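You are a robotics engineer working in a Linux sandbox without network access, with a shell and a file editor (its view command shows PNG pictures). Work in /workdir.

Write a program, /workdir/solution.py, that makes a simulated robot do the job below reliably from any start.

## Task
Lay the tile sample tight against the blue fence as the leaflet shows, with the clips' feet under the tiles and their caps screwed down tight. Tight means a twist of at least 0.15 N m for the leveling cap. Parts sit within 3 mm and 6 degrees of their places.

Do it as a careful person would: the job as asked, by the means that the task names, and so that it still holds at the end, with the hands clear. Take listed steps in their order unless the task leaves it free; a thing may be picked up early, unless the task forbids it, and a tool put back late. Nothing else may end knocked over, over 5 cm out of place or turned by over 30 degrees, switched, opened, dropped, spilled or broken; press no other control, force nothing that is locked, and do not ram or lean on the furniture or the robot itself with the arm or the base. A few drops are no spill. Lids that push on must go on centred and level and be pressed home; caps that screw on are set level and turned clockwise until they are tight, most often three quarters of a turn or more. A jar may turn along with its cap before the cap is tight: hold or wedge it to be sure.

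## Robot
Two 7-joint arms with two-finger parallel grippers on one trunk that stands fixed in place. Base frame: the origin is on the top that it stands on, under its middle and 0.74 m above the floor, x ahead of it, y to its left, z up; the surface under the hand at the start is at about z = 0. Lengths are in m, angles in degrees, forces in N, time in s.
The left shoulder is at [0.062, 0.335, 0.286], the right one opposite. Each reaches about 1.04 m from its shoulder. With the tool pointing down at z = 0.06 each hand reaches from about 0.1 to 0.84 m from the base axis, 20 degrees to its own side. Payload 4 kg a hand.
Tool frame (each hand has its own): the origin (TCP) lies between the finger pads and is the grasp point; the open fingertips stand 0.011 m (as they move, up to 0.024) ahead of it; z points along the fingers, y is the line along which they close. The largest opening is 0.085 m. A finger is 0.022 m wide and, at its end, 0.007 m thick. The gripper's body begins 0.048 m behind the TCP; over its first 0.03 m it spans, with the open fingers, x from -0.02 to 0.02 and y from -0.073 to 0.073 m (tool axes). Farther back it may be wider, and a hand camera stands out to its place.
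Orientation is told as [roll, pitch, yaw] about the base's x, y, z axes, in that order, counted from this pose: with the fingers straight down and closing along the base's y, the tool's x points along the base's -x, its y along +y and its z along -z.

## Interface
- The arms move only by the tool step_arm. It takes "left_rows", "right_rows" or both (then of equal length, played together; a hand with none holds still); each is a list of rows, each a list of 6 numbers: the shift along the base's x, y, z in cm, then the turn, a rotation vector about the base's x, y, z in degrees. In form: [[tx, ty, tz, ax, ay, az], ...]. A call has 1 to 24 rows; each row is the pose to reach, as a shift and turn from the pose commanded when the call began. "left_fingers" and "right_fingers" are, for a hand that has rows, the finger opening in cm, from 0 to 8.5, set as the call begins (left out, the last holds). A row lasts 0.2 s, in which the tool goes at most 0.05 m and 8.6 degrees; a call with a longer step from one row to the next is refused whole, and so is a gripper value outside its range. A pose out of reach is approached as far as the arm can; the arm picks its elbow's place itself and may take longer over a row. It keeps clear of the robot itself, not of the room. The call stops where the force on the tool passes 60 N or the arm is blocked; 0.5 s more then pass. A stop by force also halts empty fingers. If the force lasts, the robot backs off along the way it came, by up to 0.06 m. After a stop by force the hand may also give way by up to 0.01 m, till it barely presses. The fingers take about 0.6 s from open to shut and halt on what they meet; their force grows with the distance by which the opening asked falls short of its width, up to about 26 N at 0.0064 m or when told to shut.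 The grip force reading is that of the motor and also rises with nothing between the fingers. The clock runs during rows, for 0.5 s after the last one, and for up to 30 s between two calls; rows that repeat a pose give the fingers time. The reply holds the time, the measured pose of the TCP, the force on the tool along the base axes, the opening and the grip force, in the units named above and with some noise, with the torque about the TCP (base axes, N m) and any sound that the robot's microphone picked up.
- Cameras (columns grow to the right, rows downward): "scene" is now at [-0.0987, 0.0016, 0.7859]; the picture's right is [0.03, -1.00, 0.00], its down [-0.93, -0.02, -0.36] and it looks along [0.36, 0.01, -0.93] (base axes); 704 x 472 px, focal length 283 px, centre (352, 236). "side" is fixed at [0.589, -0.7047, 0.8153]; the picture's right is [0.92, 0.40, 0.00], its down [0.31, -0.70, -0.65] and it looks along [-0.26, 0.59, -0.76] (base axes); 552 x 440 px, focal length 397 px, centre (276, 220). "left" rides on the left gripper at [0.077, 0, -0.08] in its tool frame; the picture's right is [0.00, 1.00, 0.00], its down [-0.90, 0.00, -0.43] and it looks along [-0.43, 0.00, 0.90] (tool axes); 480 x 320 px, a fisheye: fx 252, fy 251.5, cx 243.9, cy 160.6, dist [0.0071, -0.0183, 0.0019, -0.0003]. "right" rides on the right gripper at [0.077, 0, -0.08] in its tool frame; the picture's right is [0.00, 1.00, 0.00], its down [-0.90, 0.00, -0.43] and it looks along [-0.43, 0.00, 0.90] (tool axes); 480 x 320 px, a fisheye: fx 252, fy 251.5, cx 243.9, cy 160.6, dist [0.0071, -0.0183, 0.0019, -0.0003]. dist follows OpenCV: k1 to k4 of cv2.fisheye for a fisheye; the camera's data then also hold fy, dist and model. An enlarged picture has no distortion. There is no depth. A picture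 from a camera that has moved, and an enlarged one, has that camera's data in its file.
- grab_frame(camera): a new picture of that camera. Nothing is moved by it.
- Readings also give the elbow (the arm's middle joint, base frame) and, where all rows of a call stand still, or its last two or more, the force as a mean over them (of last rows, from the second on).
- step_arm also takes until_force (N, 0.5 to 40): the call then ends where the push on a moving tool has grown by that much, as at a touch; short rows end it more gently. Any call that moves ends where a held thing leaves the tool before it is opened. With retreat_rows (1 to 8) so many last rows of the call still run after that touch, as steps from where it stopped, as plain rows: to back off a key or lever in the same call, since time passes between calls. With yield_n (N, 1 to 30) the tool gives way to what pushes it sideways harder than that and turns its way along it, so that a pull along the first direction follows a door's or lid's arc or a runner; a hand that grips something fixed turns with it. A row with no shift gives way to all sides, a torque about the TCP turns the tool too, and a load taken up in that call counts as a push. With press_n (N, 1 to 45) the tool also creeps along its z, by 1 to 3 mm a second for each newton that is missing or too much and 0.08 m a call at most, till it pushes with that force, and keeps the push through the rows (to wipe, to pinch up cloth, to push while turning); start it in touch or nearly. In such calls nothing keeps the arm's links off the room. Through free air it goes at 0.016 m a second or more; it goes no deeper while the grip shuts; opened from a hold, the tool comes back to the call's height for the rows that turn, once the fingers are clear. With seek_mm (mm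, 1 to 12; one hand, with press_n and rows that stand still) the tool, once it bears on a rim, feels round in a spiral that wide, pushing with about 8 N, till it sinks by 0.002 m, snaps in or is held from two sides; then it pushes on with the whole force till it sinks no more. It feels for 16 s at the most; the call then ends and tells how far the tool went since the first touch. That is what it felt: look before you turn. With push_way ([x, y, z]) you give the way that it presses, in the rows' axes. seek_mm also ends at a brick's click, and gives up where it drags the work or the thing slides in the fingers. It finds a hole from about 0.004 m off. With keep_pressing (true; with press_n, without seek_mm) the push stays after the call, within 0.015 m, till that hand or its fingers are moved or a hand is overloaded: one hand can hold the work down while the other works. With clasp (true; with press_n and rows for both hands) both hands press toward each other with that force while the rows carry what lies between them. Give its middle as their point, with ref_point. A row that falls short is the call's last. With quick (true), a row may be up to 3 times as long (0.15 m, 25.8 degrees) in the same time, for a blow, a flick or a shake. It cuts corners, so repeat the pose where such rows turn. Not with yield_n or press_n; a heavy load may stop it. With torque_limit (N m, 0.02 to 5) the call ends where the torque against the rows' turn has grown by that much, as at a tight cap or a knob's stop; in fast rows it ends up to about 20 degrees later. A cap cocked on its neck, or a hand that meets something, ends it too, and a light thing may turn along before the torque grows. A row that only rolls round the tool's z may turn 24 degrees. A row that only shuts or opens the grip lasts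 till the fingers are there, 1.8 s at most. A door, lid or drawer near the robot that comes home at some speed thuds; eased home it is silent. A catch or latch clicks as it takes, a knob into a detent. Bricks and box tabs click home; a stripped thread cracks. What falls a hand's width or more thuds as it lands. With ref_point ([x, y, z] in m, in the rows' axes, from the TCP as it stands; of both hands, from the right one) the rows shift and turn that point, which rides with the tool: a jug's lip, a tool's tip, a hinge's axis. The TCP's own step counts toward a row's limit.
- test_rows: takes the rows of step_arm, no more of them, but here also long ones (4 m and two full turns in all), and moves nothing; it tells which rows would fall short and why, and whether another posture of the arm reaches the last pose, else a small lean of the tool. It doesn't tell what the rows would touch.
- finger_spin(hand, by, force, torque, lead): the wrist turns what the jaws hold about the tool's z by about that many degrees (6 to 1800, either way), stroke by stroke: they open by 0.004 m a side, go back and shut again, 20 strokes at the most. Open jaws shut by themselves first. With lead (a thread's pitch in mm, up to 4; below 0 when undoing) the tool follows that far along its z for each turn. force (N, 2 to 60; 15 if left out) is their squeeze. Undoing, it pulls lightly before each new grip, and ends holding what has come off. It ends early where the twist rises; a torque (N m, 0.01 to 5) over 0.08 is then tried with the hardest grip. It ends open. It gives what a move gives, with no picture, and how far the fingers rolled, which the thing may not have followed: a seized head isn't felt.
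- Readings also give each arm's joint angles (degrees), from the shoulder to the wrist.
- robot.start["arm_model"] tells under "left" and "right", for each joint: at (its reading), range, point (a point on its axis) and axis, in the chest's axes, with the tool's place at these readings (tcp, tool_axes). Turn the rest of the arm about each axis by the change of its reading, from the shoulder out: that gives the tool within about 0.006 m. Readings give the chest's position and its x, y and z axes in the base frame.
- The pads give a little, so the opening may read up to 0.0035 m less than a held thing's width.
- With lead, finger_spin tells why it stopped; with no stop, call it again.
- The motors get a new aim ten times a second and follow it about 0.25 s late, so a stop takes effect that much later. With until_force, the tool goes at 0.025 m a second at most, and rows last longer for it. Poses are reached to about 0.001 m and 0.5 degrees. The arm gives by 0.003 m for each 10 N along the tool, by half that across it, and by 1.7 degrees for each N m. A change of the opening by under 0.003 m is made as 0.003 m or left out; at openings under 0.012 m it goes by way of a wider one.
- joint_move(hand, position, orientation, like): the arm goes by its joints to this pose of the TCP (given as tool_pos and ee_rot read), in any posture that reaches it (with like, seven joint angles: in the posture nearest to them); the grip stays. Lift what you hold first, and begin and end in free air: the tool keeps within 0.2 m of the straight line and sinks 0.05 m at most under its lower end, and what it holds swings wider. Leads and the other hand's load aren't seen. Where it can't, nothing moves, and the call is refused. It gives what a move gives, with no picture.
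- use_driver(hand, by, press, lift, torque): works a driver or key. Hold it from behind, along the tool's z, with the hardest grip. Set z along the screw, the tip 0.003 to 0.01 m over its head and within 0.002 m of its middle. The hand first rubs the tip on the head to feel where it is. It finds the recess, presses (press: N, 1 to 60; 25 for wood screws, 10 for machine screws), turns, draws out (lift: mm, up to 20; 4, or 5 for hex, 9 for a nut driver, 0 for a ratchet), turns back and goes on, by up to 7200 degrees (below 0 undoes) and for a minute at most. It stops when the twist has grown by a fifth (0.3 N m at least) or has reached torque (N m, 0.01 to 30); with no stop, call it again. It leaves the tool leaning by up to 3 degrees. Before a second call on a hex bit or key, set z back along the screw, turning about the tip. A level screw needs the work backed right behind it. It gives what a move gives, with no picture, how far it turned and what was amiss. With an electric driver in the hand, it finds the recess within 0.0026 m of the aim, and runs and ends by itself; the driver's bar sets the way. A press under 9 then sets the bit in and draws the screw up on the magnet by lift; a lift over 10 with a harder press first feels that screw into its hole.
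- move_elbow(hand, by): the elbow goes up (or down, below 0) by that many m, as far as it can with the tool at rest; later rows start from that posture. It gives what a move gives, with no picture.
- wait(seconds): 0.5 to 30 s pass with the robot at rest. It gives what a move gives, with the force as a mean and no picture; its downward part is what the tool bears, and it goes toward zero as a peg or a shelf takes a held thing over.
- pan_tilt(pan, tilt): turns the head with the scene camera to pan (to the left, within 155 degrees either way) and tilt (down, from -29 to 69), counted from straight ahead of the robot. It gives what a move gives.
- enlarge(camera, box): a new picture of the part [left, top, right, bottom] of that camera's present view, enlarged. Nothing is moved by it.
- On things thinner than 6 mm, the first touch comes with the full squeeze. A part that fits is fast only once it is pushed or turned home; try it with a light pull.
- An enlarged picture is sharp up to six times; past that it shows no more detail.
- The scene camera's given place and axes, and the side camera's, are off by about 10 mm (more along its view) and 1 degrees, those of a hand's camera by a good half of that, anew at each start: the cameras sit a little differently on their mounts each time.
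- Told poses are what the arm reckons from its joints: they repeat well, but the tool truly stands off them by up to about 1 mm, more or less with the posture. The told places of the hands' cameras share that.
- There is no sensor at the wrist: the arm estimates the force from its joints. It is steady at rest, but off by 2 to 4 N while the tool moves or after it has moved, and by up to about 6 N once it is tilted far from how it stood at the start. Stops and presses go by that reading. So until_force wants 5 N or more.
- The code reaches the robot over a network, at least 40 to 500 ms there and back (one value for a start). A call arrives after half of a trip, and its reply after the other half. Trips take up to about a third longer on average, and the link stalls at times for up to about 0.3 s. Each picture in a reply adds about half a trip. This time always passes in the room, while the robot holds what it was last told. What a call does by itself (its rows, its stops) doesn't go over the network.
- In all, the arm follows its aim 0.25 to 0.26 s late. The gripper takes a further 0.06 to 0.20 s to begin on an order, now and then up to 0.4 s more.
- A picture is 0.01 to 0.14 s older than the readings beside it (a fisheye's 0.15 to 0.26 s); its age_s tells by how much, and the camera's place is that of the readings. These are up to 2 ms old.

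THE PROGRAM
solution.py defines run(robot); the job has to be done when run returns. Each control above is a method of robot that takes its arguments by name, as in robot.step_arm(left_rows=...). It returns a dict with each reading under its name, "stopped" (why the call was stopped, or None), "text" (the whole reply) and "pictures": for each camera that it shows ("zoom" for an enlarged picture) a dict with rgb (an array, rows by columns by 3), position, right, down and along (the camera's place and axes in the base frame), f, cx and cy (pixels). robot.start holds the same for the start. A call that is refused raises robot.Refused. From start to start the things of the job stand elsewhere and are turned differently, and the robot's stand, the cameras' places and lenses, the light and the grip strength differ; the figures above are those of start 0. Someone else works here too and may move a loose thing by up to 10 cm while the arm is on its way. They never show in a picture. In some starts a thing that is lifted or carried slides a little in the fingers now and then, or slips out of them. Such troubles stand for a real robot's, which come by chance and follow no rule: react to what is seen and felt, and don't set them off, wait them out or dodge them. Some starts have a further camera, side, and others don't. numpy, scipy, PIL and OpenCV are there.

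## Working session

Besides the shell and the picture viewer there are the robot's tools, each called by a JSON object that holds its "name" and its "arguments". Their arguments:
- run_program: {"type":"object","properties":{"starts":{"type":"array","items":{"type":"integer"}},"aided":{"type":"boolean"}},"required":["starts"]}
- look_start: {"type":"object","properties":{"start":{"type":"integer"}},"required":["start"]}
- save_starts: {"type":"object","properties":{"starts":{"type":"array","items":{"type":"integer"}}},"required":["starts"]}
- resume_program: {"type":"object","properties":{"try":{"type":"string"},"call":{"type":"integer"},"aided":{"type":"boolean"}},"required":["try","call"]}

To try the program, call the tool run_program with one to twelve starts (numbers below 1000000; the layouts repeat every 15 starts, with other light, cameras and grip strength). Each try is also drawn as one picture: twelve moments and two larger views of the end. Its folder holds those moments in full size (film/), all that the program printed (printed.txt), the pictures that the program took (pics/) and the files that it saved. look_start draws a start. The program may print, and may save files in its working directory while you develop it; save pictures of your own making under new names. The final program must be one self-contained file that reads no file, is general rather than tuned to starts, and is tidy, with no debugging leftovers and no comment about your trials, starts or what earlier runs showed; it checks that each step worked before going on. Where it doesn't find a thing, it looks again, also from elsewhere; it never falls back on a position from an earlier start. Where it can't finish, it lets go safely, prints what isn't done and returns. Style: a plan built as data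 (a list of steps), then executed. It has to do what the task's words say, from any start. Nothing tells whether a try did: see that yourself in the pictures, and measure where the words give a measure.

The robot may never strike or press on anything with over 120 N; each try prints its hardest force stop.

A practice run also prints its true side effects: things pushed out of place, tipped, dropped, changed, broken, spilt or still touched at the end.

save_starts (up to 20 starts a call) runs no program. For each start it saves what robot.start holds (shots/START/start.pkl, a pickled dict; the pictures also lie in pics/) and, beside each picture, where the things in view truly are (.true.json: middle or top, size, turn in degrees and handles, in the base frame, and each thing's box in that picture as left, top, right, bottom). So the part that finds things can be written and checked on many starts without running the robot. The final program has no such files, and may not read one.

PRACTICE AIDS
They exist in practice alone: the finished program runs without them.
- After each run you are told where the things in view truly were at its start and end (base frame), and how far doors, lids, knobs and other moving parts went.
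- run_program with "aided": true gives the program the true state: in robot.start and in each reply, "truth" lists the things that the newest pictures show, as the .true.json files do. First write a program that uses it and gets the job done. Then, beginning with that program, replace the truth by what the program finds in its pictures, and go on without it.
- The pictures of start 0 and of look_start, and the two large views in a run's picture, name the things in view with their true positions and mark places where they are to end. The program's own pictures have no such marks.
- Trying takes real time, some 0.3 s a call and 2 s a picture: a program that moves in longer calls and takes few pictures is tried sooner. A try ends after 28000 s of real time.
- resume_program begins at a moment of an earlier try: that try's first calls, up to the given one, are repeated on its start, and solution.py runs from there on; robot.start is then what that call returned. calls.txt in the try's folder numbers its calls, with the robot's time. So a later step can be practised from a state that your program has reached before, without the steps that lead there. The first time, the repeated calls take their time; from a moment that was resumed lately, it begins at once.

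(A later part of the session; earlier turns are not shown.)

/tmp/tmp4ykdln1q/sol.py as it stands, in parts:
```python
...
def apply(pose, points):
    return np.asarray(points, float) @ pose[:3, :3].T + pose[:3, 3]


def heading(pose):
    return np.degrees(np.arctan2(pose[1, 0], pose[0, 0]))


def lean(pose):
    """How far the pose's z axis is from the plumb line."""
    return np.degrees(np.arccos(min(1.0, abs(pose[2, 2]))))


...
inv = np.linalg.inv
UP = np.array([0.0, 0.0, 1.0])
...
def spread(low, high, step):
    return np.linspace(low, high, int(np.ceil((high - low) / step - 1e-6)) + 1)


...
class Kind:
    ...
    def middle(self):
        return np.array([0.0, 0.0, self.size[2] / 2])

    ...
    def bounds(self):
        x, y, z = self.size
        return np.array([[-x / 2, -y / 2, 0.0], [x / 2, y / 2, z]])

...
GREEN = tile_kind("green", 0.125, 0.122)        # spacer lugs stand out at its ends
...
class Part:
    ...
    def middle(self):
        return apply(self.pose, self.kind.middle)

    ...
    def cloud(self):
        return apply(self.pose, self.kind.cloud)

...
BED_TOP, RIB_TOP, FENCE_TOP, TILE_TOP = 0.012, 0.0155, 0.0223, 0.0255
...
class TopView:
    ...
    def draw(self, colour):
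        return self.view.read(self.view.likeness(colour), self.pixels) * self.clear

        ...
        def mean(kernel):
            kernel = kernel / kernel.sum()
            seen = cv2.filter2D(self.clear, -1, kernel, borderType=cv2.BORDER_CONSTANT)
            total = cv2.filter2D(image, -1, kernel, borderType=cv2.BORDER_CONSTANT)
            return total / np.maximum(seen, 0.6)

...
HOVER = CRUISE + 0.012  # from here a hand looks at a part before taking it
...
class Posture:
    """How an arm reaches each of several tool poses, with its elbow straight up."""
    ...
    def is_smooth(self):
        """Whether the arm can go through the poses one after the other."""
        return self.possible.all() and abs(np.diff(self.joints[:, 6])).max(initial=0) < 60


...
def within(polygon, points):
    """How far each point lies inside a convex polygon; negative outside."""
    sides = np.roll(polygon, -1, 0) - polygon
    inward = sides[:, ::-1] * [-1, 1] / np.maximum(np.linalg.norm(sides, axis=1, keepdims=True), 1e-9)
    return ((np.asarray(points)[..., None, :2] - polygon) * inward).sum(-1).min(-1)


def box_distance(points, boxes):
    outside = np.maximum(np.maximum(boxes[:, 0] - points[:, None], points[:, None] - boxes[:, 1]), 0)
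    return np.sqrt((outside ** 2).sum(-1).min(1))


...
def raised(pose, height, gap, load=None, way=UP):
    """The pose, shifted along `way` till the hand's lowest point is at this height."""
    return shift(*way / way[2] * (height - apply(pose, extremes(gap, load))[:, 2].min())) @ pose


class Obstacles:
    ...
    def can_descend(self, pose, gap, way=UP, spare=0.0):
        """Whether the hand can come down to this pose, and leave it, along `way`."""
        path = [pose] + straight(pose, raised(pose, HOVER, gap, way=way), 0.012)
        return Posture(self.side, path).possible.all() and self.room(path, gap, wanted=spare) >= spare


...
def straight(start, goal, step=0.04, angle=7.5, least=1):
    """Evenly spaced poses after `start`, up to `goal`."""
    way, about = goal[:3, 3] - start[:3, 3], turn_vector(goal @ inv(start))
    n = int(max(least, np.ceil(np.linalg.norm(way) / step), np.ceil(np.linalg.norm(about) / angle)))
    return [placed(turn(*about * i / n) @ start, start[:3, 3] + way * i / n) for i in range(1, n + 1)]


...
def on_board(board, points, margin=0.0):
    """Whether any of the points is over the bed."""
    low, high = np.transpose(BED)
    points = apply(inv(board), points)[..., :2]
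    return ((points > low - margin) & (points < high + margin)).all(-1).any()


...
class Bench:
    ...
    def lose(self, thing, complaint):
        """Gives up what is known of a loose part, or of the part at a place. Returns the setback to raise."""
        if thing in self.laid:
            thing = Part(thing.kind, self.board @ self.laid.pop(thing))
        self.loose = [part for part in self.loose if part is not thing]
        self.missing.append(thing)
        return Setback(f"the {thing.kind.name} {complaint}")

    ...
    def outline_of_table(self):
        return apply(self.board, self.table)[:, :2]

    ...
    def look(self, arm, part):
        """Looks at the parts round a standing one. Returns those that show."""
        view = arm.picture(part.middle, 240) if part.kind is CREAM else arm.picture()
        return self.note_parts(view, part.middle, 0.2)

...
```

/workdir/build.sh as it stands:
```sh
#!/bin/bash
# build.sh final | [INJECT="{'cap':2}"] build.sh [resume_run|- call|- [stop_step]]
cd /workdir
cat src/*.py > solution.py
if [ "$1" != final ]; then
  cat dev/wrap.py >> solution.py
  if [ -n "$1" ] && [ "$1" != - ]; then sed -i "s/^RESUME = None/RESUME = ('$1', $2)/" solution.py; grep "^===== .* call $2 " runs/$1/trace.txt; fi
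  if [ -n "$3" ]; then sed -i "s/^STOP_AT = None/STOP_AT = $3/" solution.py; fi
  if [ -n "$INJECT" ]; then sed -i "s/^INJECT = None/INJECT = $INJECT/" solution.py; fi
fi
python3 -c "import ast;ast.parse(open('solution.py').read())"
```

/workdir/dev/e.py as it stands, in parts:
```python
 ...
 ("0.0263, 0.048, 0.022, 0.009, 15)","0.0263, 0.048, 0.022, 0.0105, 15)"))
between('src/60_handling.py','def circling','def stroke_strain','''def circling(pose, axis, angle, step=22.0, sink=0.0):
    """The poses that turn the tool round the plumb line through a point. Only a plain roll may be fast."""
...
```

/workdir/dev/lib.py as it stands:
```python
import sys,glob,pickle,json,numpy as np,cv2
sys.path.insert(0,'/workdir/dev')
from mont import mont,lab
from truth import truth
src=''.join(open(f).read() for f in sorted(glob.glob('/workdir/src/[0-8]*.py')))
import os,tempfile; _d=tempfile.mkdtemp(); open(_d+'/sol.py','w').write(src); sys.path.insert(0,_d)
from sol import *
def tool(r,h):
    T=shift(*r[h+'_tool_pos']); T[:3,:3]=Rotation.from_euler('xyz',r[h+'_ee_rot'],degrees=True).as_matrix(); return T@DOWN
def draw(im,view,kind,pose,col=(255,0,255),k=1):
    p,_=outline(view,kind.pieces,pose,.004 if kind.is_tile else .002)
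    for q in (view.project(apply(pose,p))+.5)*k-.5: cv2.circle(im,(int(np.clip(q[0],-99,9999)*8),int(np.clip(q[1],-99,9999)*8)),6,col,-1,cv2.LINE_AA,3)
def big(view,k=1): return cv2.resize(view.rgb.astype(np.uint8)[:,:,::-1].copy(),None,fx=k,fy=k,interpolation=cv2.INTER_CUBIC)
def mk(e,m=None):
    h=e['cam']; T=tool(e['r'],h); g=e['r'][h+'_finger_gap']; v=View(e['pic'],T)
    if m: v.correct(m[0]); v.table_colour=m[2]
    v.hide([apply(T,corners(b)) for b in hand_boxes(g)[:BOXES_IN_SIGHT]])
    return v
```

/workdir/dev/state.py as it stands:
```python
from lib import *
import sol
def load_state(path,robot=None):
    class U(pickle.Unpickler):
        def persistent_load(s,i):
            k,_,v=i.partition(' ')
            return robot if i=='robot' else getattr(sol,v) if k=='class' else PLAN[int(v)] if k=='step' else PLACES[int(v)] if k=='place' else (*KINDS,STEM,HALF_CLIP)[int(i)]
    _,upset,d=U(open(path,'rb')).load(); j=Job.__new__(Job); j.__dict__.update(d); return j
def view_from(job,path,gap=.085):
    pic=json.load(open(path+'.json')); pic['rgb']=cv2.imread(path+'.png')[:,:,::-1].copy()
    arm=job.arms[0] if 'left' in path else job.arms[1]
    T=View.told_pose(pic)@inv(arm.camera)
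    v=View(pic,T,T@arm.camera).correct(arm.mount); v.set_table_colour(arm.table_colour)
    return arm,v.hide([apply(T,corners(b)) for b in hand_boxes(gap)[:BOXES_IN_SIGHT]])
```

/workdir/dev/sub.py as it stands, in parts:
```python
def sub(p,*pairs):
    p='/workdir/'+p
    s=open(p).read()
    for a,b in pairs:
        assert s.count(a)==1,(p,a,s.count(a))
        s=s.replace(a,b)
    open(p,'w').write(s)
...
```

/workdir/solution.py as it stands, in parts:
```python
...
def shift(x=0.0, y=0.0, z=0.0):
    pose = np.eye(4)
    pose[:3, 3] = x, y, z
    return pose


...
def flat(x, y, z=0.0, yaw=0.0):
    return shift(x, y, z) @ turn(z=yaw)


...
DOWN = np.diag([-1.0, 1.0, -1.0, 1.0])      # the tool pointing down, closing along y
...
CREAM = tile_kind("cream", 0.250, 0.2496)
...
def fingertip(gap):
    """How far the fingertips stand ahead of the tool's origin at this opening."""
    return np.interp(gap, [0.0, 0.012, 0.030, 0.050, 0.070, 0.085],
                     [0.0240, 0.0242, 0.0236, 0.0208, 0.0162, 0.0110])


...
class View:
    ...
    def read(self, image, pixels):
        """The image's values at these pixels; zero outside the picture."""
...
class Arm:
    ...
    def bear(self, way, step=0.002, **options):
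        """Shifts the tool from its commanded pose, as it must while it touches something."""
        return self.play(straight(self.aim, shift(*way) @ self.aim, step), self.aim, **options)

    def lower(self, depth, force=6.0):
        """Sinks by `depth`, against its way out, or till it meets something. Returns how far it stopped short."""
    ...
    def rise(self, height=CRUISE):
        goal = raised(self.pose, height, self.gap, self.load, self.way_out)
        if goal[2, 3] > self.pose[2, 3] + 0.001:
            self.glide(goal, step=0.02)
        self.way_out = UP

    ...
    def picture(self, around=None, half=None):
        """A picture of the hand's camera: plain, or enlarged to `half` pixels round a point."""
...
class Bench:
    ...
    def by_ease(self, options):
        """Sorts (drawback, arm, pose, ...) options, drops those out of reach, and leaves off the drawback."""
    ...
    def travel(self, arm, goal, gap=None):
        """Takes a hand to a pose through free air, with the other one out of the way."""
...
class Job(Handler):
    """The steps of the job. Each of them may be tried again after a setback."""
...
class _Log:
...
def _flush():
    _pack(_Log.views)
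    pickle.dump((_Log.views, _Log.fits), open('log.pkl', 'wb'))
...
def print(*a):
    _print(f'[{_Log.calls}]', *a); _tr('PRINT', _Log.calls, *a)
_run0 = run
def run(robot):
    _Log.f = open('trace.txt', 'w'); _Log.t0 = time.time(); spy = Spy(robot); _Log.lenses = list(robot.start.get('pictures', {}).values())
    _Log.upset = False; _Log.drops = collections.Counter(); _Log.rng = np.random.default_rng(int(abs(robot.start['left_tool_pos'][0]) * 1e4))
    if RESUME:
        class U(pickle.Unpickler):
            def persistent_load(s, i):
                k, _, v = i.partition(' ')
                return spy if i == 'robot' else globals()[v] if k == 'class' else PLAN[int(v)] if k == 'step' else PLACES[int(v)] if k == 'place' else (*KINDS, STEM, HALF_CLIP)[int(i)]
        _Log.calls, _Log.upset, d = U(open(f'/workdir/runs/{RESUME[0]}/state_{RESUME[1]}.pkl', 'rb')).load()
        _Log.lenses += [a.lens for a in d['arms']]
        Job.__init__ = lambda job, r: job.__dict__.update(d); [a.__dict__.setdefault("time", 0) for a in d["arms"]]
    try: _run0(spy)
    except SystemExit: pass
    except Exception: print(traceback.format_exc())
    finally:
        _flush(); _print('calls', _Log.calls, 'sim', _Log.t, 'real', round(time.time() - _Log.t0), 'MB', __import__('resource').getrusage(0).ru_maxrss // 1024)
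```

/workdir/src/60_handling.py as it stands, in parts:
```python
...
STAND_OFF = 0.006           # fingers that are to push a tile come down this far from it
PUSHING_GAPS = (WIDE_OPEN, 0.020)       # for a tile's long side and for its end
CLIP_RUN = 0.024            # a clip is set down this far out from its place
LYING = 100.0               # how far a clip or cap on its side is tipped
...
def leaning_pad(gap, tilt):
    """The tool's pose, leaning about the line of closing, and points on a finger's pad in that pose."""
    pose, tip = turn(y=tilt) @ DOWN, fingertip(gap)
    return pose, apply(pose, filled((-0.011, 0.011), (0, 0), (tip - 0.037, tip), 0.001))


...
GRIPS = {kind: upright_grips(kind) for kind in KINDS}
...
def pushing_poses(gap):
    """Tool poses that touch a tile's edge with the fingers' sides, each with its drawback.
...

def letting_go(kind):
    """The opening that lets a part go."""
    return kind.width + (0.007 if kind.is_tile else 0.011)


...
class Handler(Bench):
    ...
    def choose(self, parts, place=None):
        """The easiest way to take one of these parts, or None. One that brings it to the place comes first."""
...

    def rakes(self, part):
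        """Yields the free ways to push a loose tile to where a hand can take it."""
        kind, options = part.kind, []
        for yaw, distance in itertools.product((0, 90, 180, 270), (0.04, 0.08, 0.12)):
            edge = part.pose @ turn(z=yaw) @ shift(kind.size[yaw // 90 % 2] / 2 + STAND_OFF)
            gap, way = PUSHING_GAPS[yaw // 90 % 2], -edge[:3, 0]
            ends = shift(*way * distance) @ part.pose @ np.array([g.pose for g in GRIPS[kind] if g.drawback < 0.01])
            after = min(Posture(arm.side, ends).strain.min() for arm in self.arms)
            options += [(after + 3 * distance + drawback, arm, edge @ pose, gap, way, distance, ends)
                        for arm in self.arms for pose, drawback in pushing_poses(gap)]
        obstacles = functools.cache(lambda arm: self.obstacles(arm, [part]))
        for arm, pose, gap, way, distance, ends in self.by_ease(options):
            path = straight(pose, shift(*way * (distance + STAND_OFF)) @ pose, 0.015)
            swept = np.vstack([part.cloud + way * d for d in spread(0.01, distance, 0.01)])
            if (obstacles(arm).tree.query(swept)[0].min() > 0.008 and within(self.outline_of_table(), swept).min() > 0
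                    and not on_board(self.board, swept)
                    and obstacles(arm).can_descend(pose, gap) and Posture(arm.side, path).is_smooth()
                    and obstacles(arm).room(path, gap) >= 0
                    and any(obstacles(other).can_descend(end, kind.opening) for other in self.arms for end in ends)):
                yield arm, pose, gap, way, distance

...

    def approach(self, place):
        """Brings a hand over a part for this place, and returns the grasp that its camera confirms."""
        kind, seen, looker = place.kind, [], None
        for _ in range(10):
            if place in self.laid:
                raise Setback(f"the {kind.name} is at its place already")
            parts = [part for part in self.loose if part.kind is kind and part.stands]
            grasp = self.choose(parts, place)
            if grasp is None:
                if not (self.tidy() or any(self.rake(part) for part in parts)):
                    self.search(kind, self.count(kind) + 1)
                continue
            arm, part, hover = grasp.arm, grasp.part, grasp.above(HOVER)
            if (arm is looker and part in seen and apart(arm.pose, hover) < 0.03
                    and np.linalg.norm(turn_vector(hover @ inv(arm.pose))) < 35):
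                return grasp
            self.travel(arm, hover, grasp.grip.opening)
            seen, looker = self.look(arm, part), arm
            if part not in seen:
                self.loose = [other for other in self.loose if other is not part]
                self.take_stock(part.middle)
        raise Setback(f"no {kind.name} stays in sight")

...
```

View /workdir/runs/051_start63/film.png

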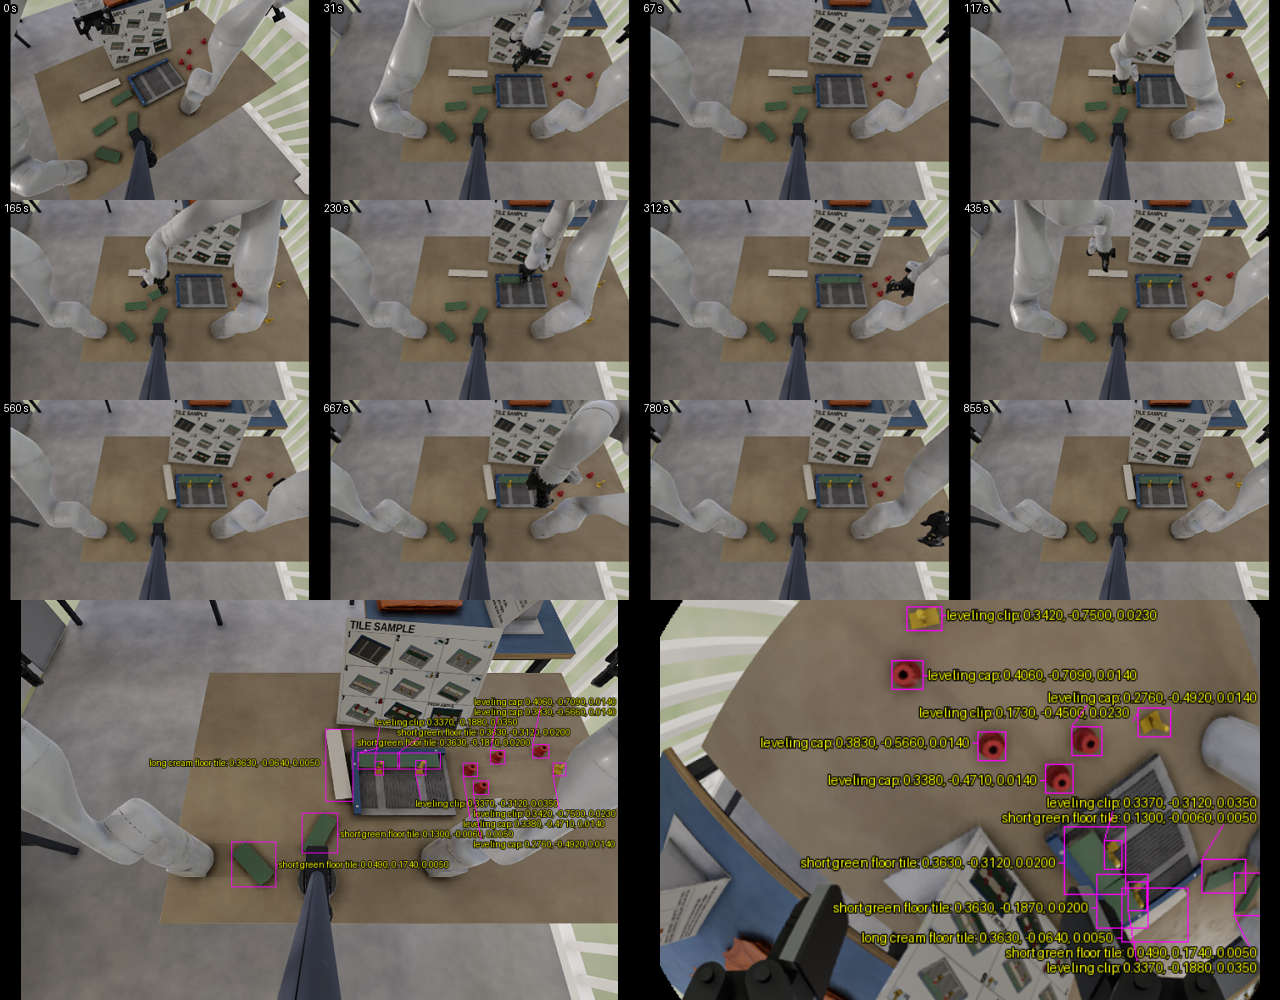

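```bash
cd /workdir && ./build.sh 051_start63 318 6 && python3 - <<'E'
s=open('solution.py').read()
s=s.replace("""    try: _run0(spy)""","""    job = Job(spy); _Log.job = job
    part = next(p for p in job.loose if p.kind is CREAM); arm = job.arms[0]
    def tr():
        arm.picture(); t = [t for t in _Log.truth if 'cream' in t['name']][0]; print(t['centre'], t['yaw'], t['tilt']); return flat(*t['centre'][:2], 0, t['yaw'] + 90)
    for press, dist in ((0.002, 0.02), (0.004, 0.02), (0.003, 0.04)):
        way = part.pose[:3, 0] * np.sign(part.pose[1, 0]); gap = 0.05
        _, pose = next(iter(job.by_ease([(0, arm, part.pose @ flat(0, 0, 0.010 + fingertip(gap), yaw) @ DOWN) for yaw in (0, 180)])))
        job.travel(arm, shift(z=0.012) @ pose, gap)
        print('short', arm.lower(0.014), arm.pose[2, 3] - pose[2, 3])
        r = spy.wait(seconds=.5); print(r['left_force'])
        arm.bear([0, 0, -press]); r = spy.wait(seconds=.5); print(r['left_force'])
        arm.bear(way * dist, 0.004); r = spy.wait(seconds=.5); print(r['left_force'], r['left_finger_gap'])
        arm.aim = arm.pose; arm.rise(0.12); part.pose = tr()
    _flush(); return
    try: _run0(spy)""")
open('solution.py','w').write(s)
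E
```

```text
===== step 5 lay the cream tile call 318 t 492 real 429
```

{"name": "resume_program", "arguments": {"try": "051_start63", "call": 318, "aided": true}}

```text
start 63: the program crashed; ended at 516 s after 12 calls; force stops 0; side effects: none; picture: runs/052_start63/film.png
truly, at the start (base frame, m): short green floor tile middle [0.13, -0.006, 0.005], turned 152.0 degrees; short green floor tile middle [0.049, 0.174, 0.005], turned -135.0 degrees; short green floor tile middle [0.305, -0.021, 0.005], turned -86.0 degrees; short green floor tile middle [0.198, 0.134, 0.005], turned -84.0 degrees; long cream floor tile middle [0.42, 0.069, 0.005], turned -92.0 degrees; leveling clip middle [0.173, -0.45, 0.023], turned -94.0 degrees; leveling clip middle [0.191, -0.545, 0.023], turned -35.0 degrees; leveling clip middle [0.111, -0.615, 0.023], turned -162.0 degrees; leveling clip middle [0.342, -0.75, 0.023], turned 63.0 degrees; leveling cap middle [0.338, -0.471, 0.014], turned -35.0 degrees; leveling cap middle [0.276, -0.492, 0.014], turned -104.0 degrees; leveling cap middle [0.383, -0.566, 0.014], turned 149.0 degrees; leveling cap middle [0.406, -0.709, 0.014], turned 36.0 degrees; tile leaflet middle [0.59, -0.281, 0.133], turned -96.0 degrees
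truly, at the end (base frame, m): short green floor tile middle [0.13, -0.006, 0.005], turned 152.0 degrees; short green floor tile middle [0.049, 0.174, 0.005], turned -135.0 degrees; short green floor tile middle [0.363, -0.187, 0.02], turned 90.0 degrees; short green floor tile middle [0.363, -0.312, 0.02], turned -90.0 degrees; long cream floor tile middle [0.362, -0.051, 0.005], turned -179.0 degrees; leveling clip middle [0.173, -0.45, 0.023], turned -94.0 degrees; leveling clip middle [0.337, -0.312, 0.035], turned 90.0 degrees; leveling clip middle [0.337, -0.188, 0.035], turned -90.0 degrees; leveling clip middle [0.342, -0.75, 0.023], turned 63.0 degrees; leveling cap middle [0.338, -0.471, 0.014], turned -35.0 degrees; leveling cap middle [0.276, -0.492, 0.014], turned -104.0 degrees; leveling cap middle [0.383, -0.566, 0.014], turned 149.0 degrees; leveling cap middle [0.406, -0.709, 0.014], turned 36.0 degrees; tile leaflet middle [0.59, -0.281, 0.133], turned -96.0 degrees
[324] short 0.0020999999999999977 0.0
[325] [-3.2, 1.5, 3.1]
[327] [-3.9, 2.2, 6.8]
[329] [-0.6, -2.3, 8.2] 0.05
Traceback (most recent call last):
  File "solution.py", line 2599, in run
    arm.aim = arm.pose; arm.rise(0.12); part.pose = tr()
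                        ~~~~~~~~^^^^^^
  File "solution.py", line 1249, in rise
    self.glide(goal, step=0.02)
    ~~~~~~~~~~^^^^^^^^^^^^^^^^^
  File "solution.py", line 1211, in glide
    self.follow(straight(self.pose, goal, step), gap)
    ~~~~~~~~~~~^^^^^^^^^^^^^^^^^^^^^^^^^^^^^^^^^^^^^^
  File "solution.py", line 2567, in _follow
    _follow0(arm, path, gap)
    ~~~~~~~~^^^^^^^^^^^^^^^^
  File "solution.py", line 1208, in follow
    raise Setback(f"the {self.side} arm fell short of its pose")
<run_path>.Setback: the left arm fell short of its pose
```

```bash
cd /workdir && sed -i 's/        arm.aim = arm.pose; arm.rise(0.12); part.pose = tr()/        print(arm.pose[:3,3] - arm.aim[:3,3], arm.pose[:3,3] - pose[:3,3]); arm.bear([0, 0, 0.012], 0.004); print(arm.pose[:3,3] - arm.aim[:3,3]); arm.rise(0.12); part.pose = tr()/' solution.py
```

```text
(no output)
```

{"name": "resume_program", "arguments": {"try": "051_start63", "call": 318, "aided": true}}

```text
start 63: the program ran to its end; ended at 544 s after 36 calls; force stops 0; side effects: none; picture: runs/053_start63/film.png
truly, at the start (base frame, m): short green floor tile middle [0.13, -0.006, 0.005], turned 152.0 degrees; short green floor tile middle [0.049, 0.174, 0.005], turned -135.0 degrees; short green floor tile middle [0.305, -0.021, 0.005], turned -86.0 degrees; short green floor tile middle [0.198, 0.134, 0.005], turned -84.0 degrees; long cream floor tile middle [0.42, 0.069, 0.005], turned -92.0 degrees; leveling clip middle [0.173, -0.45, 0.023], turned -94.0 degrees; leveling clip middle [0.191, -0.545, 0.023], turned -35.0 degrees; leveling clip middle [0.111, -0.615, 0.023], turned -162.0 degrees; leveling clip middle [0.342, -0.75, 0.023], turned 63.0 degrees;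 leveling cap middle [0.338, -0.471, 0.014], turned -35.0 degrees; leveling cap middle [0.276, -0.492, 0.014], turned -104.0 degrees; leveling cap middle [0.383, -0.566, 0.014], turned 149.0 degrees; leveling cap middle [0.406, -0.709, 0.014], turned 36.0 degrees; tile leaflet middle [0.59, -0.281, 0.133], turned -96.0 degrees
truly, at the end (base frame, m): short green floor tile middle [0.13, -0.006, 0.005], turned 152.0 degrees; short green floor tile middle [0.049, 0.174, 0.005], turned -135.0 degrees; short green floor tile middle [0.363, -0.187, 0.02], turned 90.0 degrees; short green floor tile middle [0.363, -0.312, 0.02], turned -90.0 degrees; long cream floor tile middle [0.362, -0.006, 0.005], turned 170.0 degrees; leveling clip middle [0.173, -0.45, 0.023], turned -94.0 degrees; leveling clip middle [0.337, -0.312, 0.035], turned 90.0 degrees; leveling clip middle [0.337, -0.188, 0.035], turned -90.0 degrees; leveling clip middle [0.342, -0.75, 0.023], turned 63.0 degrees; leveling cap middle [0.338, -0.471, 0.014], turned -35.0 degrees; leveling cap middle [0.276, -0.492, 0.014], turned -104.0 degrees; leveling cap middle [0.383, -0.566, 0.014], turned 149.0 degrees; leveling cap middle [0.406, -0.709, 0.014], turned 36.0 degrees; tile leaflet middle [0.59, -0.281, 0.133], turned -96.0 degrees
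[324] short 0.0020000000000000018 0.0
[325] [-3.1, 0.9, 3.0]
[327] [-3.6, 2.1, 7.1]
[329] [-0.6, -1.7, 7.7] 0.05
[329] [ 0.00144425 -0.00378919  0.0041    ] [-8.27528262e-04  1.60813671e-02  1.00000000e-04]
[330] [-0.00025575  0.00021081  0.        ]
[332] [0.362, -0.051, 0.005] -179.0 0
[335] short 0.0017000000000000001 0.0
[336] [-2.0, 2.8, 4.0]
[338] [-1.9, 4.4, 11.5]
[340] [-0.5, -7.0, 8.6] 0.0504
[340] [ 0.00164905 -0.00579695  0.006     ] [0.0013 0.0142 0.    ]
[341] [ 8.49048129e-04 -9.69539031e-05 -4.00000000e-04]
[343] [0.362, -0.033, 0.005] -180.0 0
[346] short 0.0024999999999999953 0.0001999999999999988
[347] [-0.6, 0.9, 1.1]
[349] [-0.5, 2.1, 7.2]
[351] [-0.9, -2.9, 4.9] 0.05
[351] [-0.0003 -0.0025  0.003 ] [0.0004 0.0372 0.0002]
[352] [-0.0008  0.0007  0.    ]
[354] [0.362, -0.006, 0.005] 170.0 0
```

```bash
cd /workdir && sed -n 1,94p src/30_room.py; (timeout 560 python3 dev/fake.py "[3,2,13]" &  timeout 560 python3 dev/fake.py "[0,4,6,10]" & timeout 560 python3 dev/fake.py "[1,5,7,8]" & timeout 560 python3 dev/fake.py "[11,12]"; wait); nproc
```

```text
# ------------------------------------------------------------------------- reach and obstacles

SIDES = {"left": 1, "right": -1}
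UPPER_ARM, FOREARM, HAND = 0.4208, 0.3143, 0.3095
ARM_RADIUS = 0.047
WIDE_OPEN = 0.070
CRUISE = 0.072          # a hand and its load travel no lower than this
HOVER = CRUISE + 0.012  # from here a hand looks at a part before taking it
ABOVE_ALL = 0.31        # nothing on or near the table is as tall


def shoulder(side):
    return np.array([0.06, 0.33 * SIDES[side], 0.286])


def parking_pose(side):
    x, y, _ = shoulder(side) + apply(turn(z=40 * SIDES[side]), [0.44, 0, 0])
    return flat(x, y, 0.34, -50 * SIDES[side]) @ DOWN


class Posture:
    """How an arm reaches each of several tool poses, with its elbow straight up."""

    def __init__(self, side, poses):
        poses = np.reshape(poses, (-1, 4, 4))
        self.wrists = poses[:, :3, 3] - HAND * poses[:, :3, 2]
        x, y, z = (self.wrists - shoulder(side)).T
        span = np.sqrt(x * x + y * y + z * z)

        def corner(a, b, opposite):
            return np.arccos(np.clip((a * a + b * b - opposite ** 2) / (2 * a * b), -1, 1))

        swing = np.arctan2(y, x)
        pitch = np.arctan2(np.hypot(x, y), z) - corner(UPPER_ARM, span, FOREARM)
        bend = np.pi - corner(UPPER_ARM, FOREARM, span)
        upper = Rotation.from_euler("ZY", np.c_[swing, pitch])
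        self.elbows = shoulder(side) + upper.apply([0, 0, UPPER_ARM])
        forearm = Rotation.from_euler("ZY", np.c_[swing, pitch + bend]).as_matrix()
        w = forearm.transpose(0, 2, 1) @ poses[:, :3, :3] * [-1, -1, 1]
        twist, nod = np.arctan2(w[:, 1, 2], w[:, 0, 2]), np.arccos(np.clip(w[:, 2, 2], -1, 1))
        roll = np.arctan2(w[:, 2, 1], -w[:, 2, 0])
        s = SIDES[side]
        self.joints = np.degrees(np.c_[-s * swing, pitch, 0 * pitch, bend, s * twist, nod, s * roll])
        swing, _, _, bend, twist, nod, roll = abs(self.joints).T
        self.possible = ((swing < 165) & (bend > 14) & (bend < 143.5) & (twist < 125)
                         & (nod > 5) & (nod < 110) & (roll < 168))
        near_limits = [(bend - 133) / 10, (38 - bend) / 15, (roll - 135) / 20, (20 - nod) / 15,
                       (twist - 80) / 40]
        self.strain = np.where(self.possible, (np.maximum(near_limits, 0) ** 2).sum(0), np.inf)

    def is_smooth(self):
        """Whether the arm can go through the poses one after the other."""
        return self.possible.all() and abs(np.diff(self.joints[:, 6])).max(initial=0) < 60


def line(a, b, step=0.02):
    return np.linspace(a, b, int(np.linalg.norm(np.subtract(b, a)) / step) + 2)


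def robot_bodies(side):
    """What of the robot itself is in this arm's way, as (points, distance to keep) pairs."""
    other = "left" if side == "right" else "right"
    parked = Posture(other, parking_pose(other))
    joints = [shoulder(other), parked.elbows[0], parked.wrists[0]]
    columns = [line(shoulder(s) * [1, 1, 0], shoulder(s) + [0, 0, 0.02], 0.015) for s in SIDES]
    return [(post(0.052, 0.0, 0.06, 0.012), 0.010),
            (filled((-0.115, 0.08), (-0.03, 0.03), (0.095, 0.115), 0.015), 0.012),
            (line([0, 0, 0.06], [0, 0, 0.10]), 0.045),
            (line([0, 0, 0.11], [-0.16, 0, 0.74]), 0.034),
            (np.vstack(columns), 0.060),
            (np.vstack([line(a, b) for a, b in zip(joints, joints[1:])]), 0.08),
            (line(parked.wrists[0], parking_pose(other)[:3, 3] + [0, 0, 0.06]), 0.12)]


def leaflet_cloud():
    up = spread(0, 1, 0.065)
    faces = [np.c_[foot + (-LEAFLET_LEAN - foot) * up, 0 * up, LEAFLET_HEIGHT * up]
             for foot in (0.0, -0.07, -0.13, -LEAFLET_DEPTH)]
    return np.vstack([np.vstack(faces) + [0, y, 0] for y in spread(-0.21, 0.21, 0.02)])


def within(polygon, points):
    """How far each point lies inside a convex polygon; negative outside."""
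    sides = np.roll(polygon, -1, 0) - polygon
    inward = sides[:, ::-1] * [-1, 1] / np.maximum(np.linalg.norm(sides, axis=1, keepdims=True), 1e-9)
    return ((np.asarray(points)[..., None, :2] - polygon) * inward).sum(-1).min(-1)


def box_distance(points, boxes):
    outside = np.maximum(np.maximum(boxes[:, 0] - points[:, None], points[:, None] - boxes[:, 1]), 0)
    return np.sqrt((outside ** 2).sum(-1).min(1))

   impossible row ['park', 'withdraw', 'rise', 'glide', 'follow'] right [  9.  15.   0.  86.   0.  79. 171.]
   impossible row ['park', 'withdraw', 'follow'] right [  9.  15.   0.  86.   0.  79. 171.]
11 0 Rgr Lgr Lcl Lcl Lcr Rcl Rcl12 Rgr Lgr24 Lca Rca Rca Rca | sim 748 calls 399 jm 0 cpu 32
   impossible row ['park', 'withdraw', 'rise', 'glide', 'follow'] right [ 11.   2.   0.  99.  -0.  80. 169.]
0 0 Rgr Rgr Rcl Rcl Lcr Lcl Lcl Lgr Lgr24 Rca Rca Rca Lca | sim 753 calls 397 jm 1 cpu 32
3 0 Rgr Rgr12 [rpush12,0.022] Rcl Rcl12 Lcr Rcl12 Rcl24 Rgr12 Rgr* Lgr [lpush12,0.042] [lpush12,0.010] Rca Rca Rca Rca* Lca | sim 818 calls 433 jm 0 cpu 40
1 0 Lgr Lgr12 Lcl Lcl Lcr [lpush12,0.029] Lcl12 Lcl44* Lcl Lgr12 Lgr34* Lgr Lca Lca Rca Rca | sim 785 calls 423 jm 0 cpu 46
12 0 Rgr Rgr Rcl12 Lcl Lcr Lcl12 Rcl24 Lgr12 [lpush12,0.042] Lgr24 Lca Rca Rca Rca12 | sim 764 calls 403 jm 0 cpu 32
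   impossible row ['park', 'withdraw', 'rise', 'glide', 'follow'] right [  -2.   13.    0.   92.   -0.   75. -178.]
   impossible row ['park', 'withdraw', 'follow'] right [  -2.   13.    0.   89.   -0.   78. -178.]
4 0 Rgr Lgr Rcl Rcl12 Lcr Lcl Rcl24 Rgr Lgr24 Rca Rca Rca Lca12 | sim 769 calls 405 jm 0 cpu 31
5 0 Rgr Rgr Rcl12 Rcl Lcr Lcl Lcl12 Lgr12 [lpush12,0.042] Lgr24 Lca Rca Rca Rca12 | sim 739 calls 395 jm 0 cpu 28
2 0 Lgr Lgr Lcl Lcl Lcr Lcl24 Rcl Lgr [lpush24,0.126] Lgr [lpush12,0.042] Lca Lca Lca Lca12 | sim 801 calls 410 jm 0 cpu 41
6 0 Lgr Lgr Lcl Lcl Lcr Lcl12 Rcl12 Lgr Lgr12 [lpush12,0.042] Lca Lca Lca Lca12 | sim 788 calls 402 jm 0 cpu 31
7 0 Lgr Lgr Lcl Lcl Lcr [lpush12,0.029] Lcl12 Lcl Lgr12 Lgr24 Lca Lca Rca Rca12 | sim 762 calls 402 jm 0 cpu 22
13 0 Lgr Lgr Lcl Lcl Lcr Lcl12 Rcl Lgr Lgr [lpush12,0.042] Lca Lca Lca12 Lca | sim 773 calls 399 jm 0 cpu 24
   impossible row ['park', 'withdraw', 'rise', 'glide', 'follow'] left [ -11.   22.    0.   78.    0.   79. -169.]
   impossible row ['park', 'withdraw', 'follow'] left [ -11.   22.    0.   76.   -0.   82. -169.]
8 0 Lgr Lgr12 Lcl Lcl Lcr [lpush12,0.029] Lcl12 Lcl12 Lgr24 Lgr24 Lca Lca Rca Rca | sim 745 calls 399 jm 0 cpu 18
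10 0 Lgr Lgr Lcl Lcl Lcr Rcl Rcl24 Lgr Lgr [lpush12,0.042] Lca Lca Lca Lca24* Lca | sim 768 calls 410 jm 0 cpu 25
2
```

```bash
cd /workdir && python3 - <<'E'
import sys; sys.path.insert(0,'dev')
from sub import sub
s=open('src/60_handling.py').read()
a=s.index("    def rakes(self, part):"); b=s.index("    def approach(self, place):")
new='''    def draw(self, arm, pose, gap, way, distance):
        """Presses the fingertips on a tile's top, draws it along `way`, and backs off."""
        self.travel(arm, shift(z=0.012) @ pose, gap)
        arm.lower(arm.pose[2, 3] - pose[2, 3] + 0.005)
        arm.bear(-PRESS * UP)
        arm.bear(way * distance, 0.004, until_force=25)
        arm.bear((PRESS + 0.006) * UP, 0.004)

    def can_slide(self, part, way, distance, obstacles):
        """Whether a tile can go that far without leaving the table or closing in on anything."""
        steps = np.outer(spread(0, distance, 0.01), way)
        swept = np.vstack([part.cloud + step for step in steps[1:]])
        heights = apply(inv(part.pose), obstacles.points)[:, 2]
        points = obstacles.points[(heights > 0.003) & (heights < 0.05)]
        room = np.array([box_distance(apply(inv(part.pose), points - step) * [1, 1, 0], part.kind.bounds[None])
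                         for step in steps])
        return ((room > np.minimum(room[0], 0.008) - 0.001).all() and within(self.outline_of_table(), swept).min() > 0
                and not (part.stands and on_board(self.board, swept)))

    def rakes(self, part):
        """Yields the free ways to slide a loose tile to where a hand can take it, by its edge or else by its top."""
        kind, options = part.kind, []
        obstacles = functools.cache(lambda arm: self.obstacles(arm, [part]))
        grips = shift(z=0.005 * (not part.stands)) @ part.pose @ [g.pose for g in GRIPS[kind] if g.drawback < 0.01]
        for yaw, distance in itertools.product(range(0, 360, 45), (0.04, 0.08, 0.12)):
            facing = flat(*part.pose[:3, 3], heading(part.pose) + yaw)
            way, axis = -facing[:3, 0], yaw // 90 % 2
            after = [Posture(arm.side, end).strain[0] for arm in self.arms for end in shift(*way * distance) @ grips
                     if obstacles(arm).can_descend(end, kind.opening)]
            if not after or not self.can_slide(part, way, distance, obstacles(self.arms[0])):
                continue
            touches = [(drawback + 3, part.pose @ pose, PRESSING_GAP, self.draw)
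                       for pose, drawback in pressing_poses(kind)]
            if part.stands and yaw % 90 == 0:
                edge, gap = facing @ shift(kind.size[axis] / 2 + STAND_OFF), PUSHING_GAPS[axis]
                touches += [(drawback, edge @ pose, gap, self.shove) for pose, drawback in pushing_poses(gap)]
            options += [(min(after) + 3 * distance + drawback, arm, *touch, way * distance)
                        for drawback, *touch in touches for arm in self.arms]
        for arm, pose, gap, means, way in self.by_ease(options):
            path = straight(pose, shift(*way * 1.1) @ pose, 0.015)
            if (obstacles(arm).can_descend(pose, gap) and Posture(arm.side, path).is_smooth()
                    and obstacles(arm).room(path, gap) >= 0):
                yield arm, pose, gap, means, way

    def rake(self, part):
        """Slides a tile that no hand can take to where one can. False if there is no way to."""
        for confirmed in (False, True) if part.stands else (True,):
            arm, pose, gap, means, way = next(self.rakes(part), [None] * 5) if part.kind.is_tile else [None] * 5
            if arm is None:
                return confirmed and part.stands
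            if not confirmed:
                self.travel(arm, raised(pose, HOVER + 0.02, gap, way=-pose[:3, 2]), gap)
                if part not in self.look(arm, part):
                    raise self.lose(part, "is no longer where it was")
        distance = np.linalg.norm(way)
        means(arm, pose, gap, way / distance, distance + STAND_OFF)
        part.pose = shift(*way) @ part.pose
        arm.rise()
        if not part.stands:
            raise self.lose(part, "had to be drawn clear")
        return True

'''
s=s[:a]+new+s[b:]
open('src/60_handling.py','w').write(s)
sub('src/60_handling.py',
('''CLIP_RUN = 0.024 ''','''PRESSING_GAP, PRESS = 0.024, 0.004      # fingers that draw a tile by its top aim this far into it
CLIP_RUN = 0.024 '''),
('''def letting_go(kind):''','''def pressing_poses(kind):
    """Tool poses with the fingertips on a tile's top, in the tile's frame, each with its drawback."""
    for yaw, tilt, offset in itertools.product(range(0, 360, 90), (0, 12, -12, 24, -24), (0, 0.25, -0.25)):
        pose, pad = leaning_pad(PRESSING_GAP, tilt)
        tip = pad[pad[:, 2] < pad[:, 2].min() + 0.0005].mean(0)
        yield (flat(0, offset * kind.size[1], kind.size[2], yaw) @ shift(*-tip) @ pose,
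               (tilt / 20) ** 2 + 6 * abs(offset) + 0.5 * (yaw % 180 > 0))


def letting_go(kind):'''),
('''            if grasp is None:
                return turns > 0
''','''            if grasp is None:
                return any(map(self.rake, strays)) or turns > 0
'''))
E
cat > dev/t63.py <<'E'
from state import *
import time
j=load_state('runs/051_start63/state_318.pkl')
p=next(p for p in j.loose if p.kind is CREAM)
t=time.time()
import itertools
for arm,pose,gap,means,way in itertools.islice(j.rakes(p),3): print(arm.side,pose[:3,3].round(3),lean(pose),heading(pose),means.__name__,way.round(3),time.time()-t)
# random cramped tiles: how many have neither a grasp nor a rake
R=np.random.default_rng(1)
j.loose=[q for q in j.loose if q is not p]
for kind in (GREEN,CREAM):
  for level in ('table','bed'):
    n=bad=rk=0
    while n<25:
        pose=j.board@flat(R.uniform(-.1,.3),R.uniform(-.1,.37),0 if level=='table' else RIB_TOP,R.choice([0,90])+R.normal(0,12))
        if level=='table': pose[2,3]=0
        q=Part(kind,pose); ob=j.obstacles(j.arms[0])
        d=cKDTree(ob.points[ob.points[:,2]<.06,:2]).query(q.cloud[:,:2])[0].min()
        if not .004<d<.014 or (level=='table')==on_board(j.board,q.cloud if level=='table' else q.middle[None]): continue
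        n+=1; j.loose.append(q)
        if j.choose([q]) is None:
            r=next(j.rakes(q),None); rk+=r is not None; bad+=r is None
            if r is None: print('  none',(inv(j.board)@pose)[:3,3].round(3),round(heading(inv(j.board)@pose)))
        j.loose.remove(q)
    print(kind.name,level,n,'raked',rk,'bad',bad,round(time.time()-t),flush=True)
E
timeout 570 python3 dev/t63.py
```

```text
right [ 0.363 -0.064  0.034] 0.0 96.52224599740912 draw [-0.005  0.04  -0.   ] 1.0409495830535889
right [ 0.363 -0.064  0.034] 0.0 96.52224599740912 draw [-0.031  0.025 -0.   ] 1.0611755847930908
right [ 0.363 -0.064  0.034] 0.0 96.52224599740912 draw [ 0.025  0.031 -0.   ] 1.0813241004943848
  none [-0.063  0.182  0.   ] 1
  none [0.292 0.244 0.   ] 88
  none [-0.061  0.141  0.   ] -4
  none [-0.057  0.144  0.   ] 0
  none [0.295 0.18  0.   ] -4
  none [-0.081  0.009  0.   ] -15
  none [-0.065  0.162  0.   ] -12
green tile table 25 raked 2 bad 7 11
green tile bed 25 raked 0 bad 0 18
  none [0.283 0.182 0.   ] -16
  none [0.261 0.279 0.   ] -6
  none [-0.076  0.062  0.   ] -9
  none [0.289 0.201 0.   ] -23
  none [0.29  0.227 0.   ] 5
  none [0.235 0.071 0.   ] 1
  none [-0.083  0.033  0.   ] -9
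cream tile table 25 raked 4 bad 7 30
cream tile bed 25 raked 0 bad 0 39
```

```bash
cd /workdir && ./build.sh 051_start63 318 6; timeout 300 python3 dev/fake.py "[2]"
```

```text
===== step 5 lay the cream tile call 318 t 492 real 429
2 0 Lgr Lgr Lcl Lcl Lcr Lcl24 Rcl Lgr [lpush24,0.126] Lgr [lpush12,0.042] Lca Lca Lca Lca12 | sim 801 calls 410 jm 0 cpu 21
```

{"name": "resume_program", "arguments": {"try": "051_start63", "call": 318, "aided": true}}

```text
start 63: the program ran to its end; ended at 562 s after 45 calls; force stops 0; side effects: none; picture: runs/054_start63/film.png
truly, at the start (base frame, m): short green floor tile middle [0.13, -0.006, 0.005], turned 152.0 degrees; short green floor tile middle [0.049, 0.174, 0.005], turned -135.0 degrees; short green floor tile middle [0.305, -0.021, 0.005], turned -86.0 degrees; short green floor tile middle [0.198, 0.134, 0.005], turned -84.0 degrees; long cream floor tile middle [0.42, 0.069, 0.005], turned -92.0 degrees; leveling clip middle [0.173, -0.45, 0.023], turned -94.0 degrees; leveling clip middle [0.191, -0.545, 0.023], turned -35.0 degrees; leveling clip middle [0.111, -0.615, 0.023], turned -162.0 degrees; leveling clip middle [0.342, -0.75, 0.023], turned 63.0 degrees; leveling cap middle [0.338, -0.471, 0.014], turned -35.0 degrees; leveling cap middle [0.276, -0.492, 0.014], turned -104.0 degrees; leveling cap middle [0.383, -0.566, 0.014], turned 149.0 degrees; leveling cap middle [0.406, -0.709, 0.014], turned 36.0 degrees; tile leaflet middle [0.59, -0.281, 0.133], turned -96.0 degrees
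truly, at the end (base frame, m): short green floor tile middle [0.13, -0.006, 0.005], turned 152.0 degrees; short green floor tile middle [0.049, 0.174, 0.005], turned -135.0 degrees; short green floor tile middle [0.363, -0.187, 0.02], turned 90.0 degrees; short green floor tile middle [0.363, -0.312, 0.02], turned -90.0 degrees; long cream floor tile middle [0.311, -0.25, 0.02], turned -90.0 degrees; leveling clip middle [0.173, -0.45, 0.023], turned -94.0 degrees; leveling clip middle [0.337, -0.312, 0.035], turned 90.0 degrees; leveling clip middle [0.337, -0.188, 0.035], turned -90.0 degrees; leveling clip middle [0.342, -0.75, 0.023], turned 63.0 degrees; leveling cap middle [0.338, -0.471, 0.014], turned -35.0 degrees; leveling cap middle [0.276, -0.492, 0.014], turned -104.0 degrees; leveling cap middle [0.383, -0.566, 0.014], turned 149.0 degrees; leveling cap middle [0.406, -0.709, 0.014], turned 36.0 degrees; tile leaflet middle [0.59, -0.281, 0.133], turned -96.0 degrees
calls 363 sim 561.8 real 59 MB 145
```

```bash
cd /workdir; INJECT="{'clip':1,'cap':1}" ./build.sh - - 14
```

```text
(no output)
```

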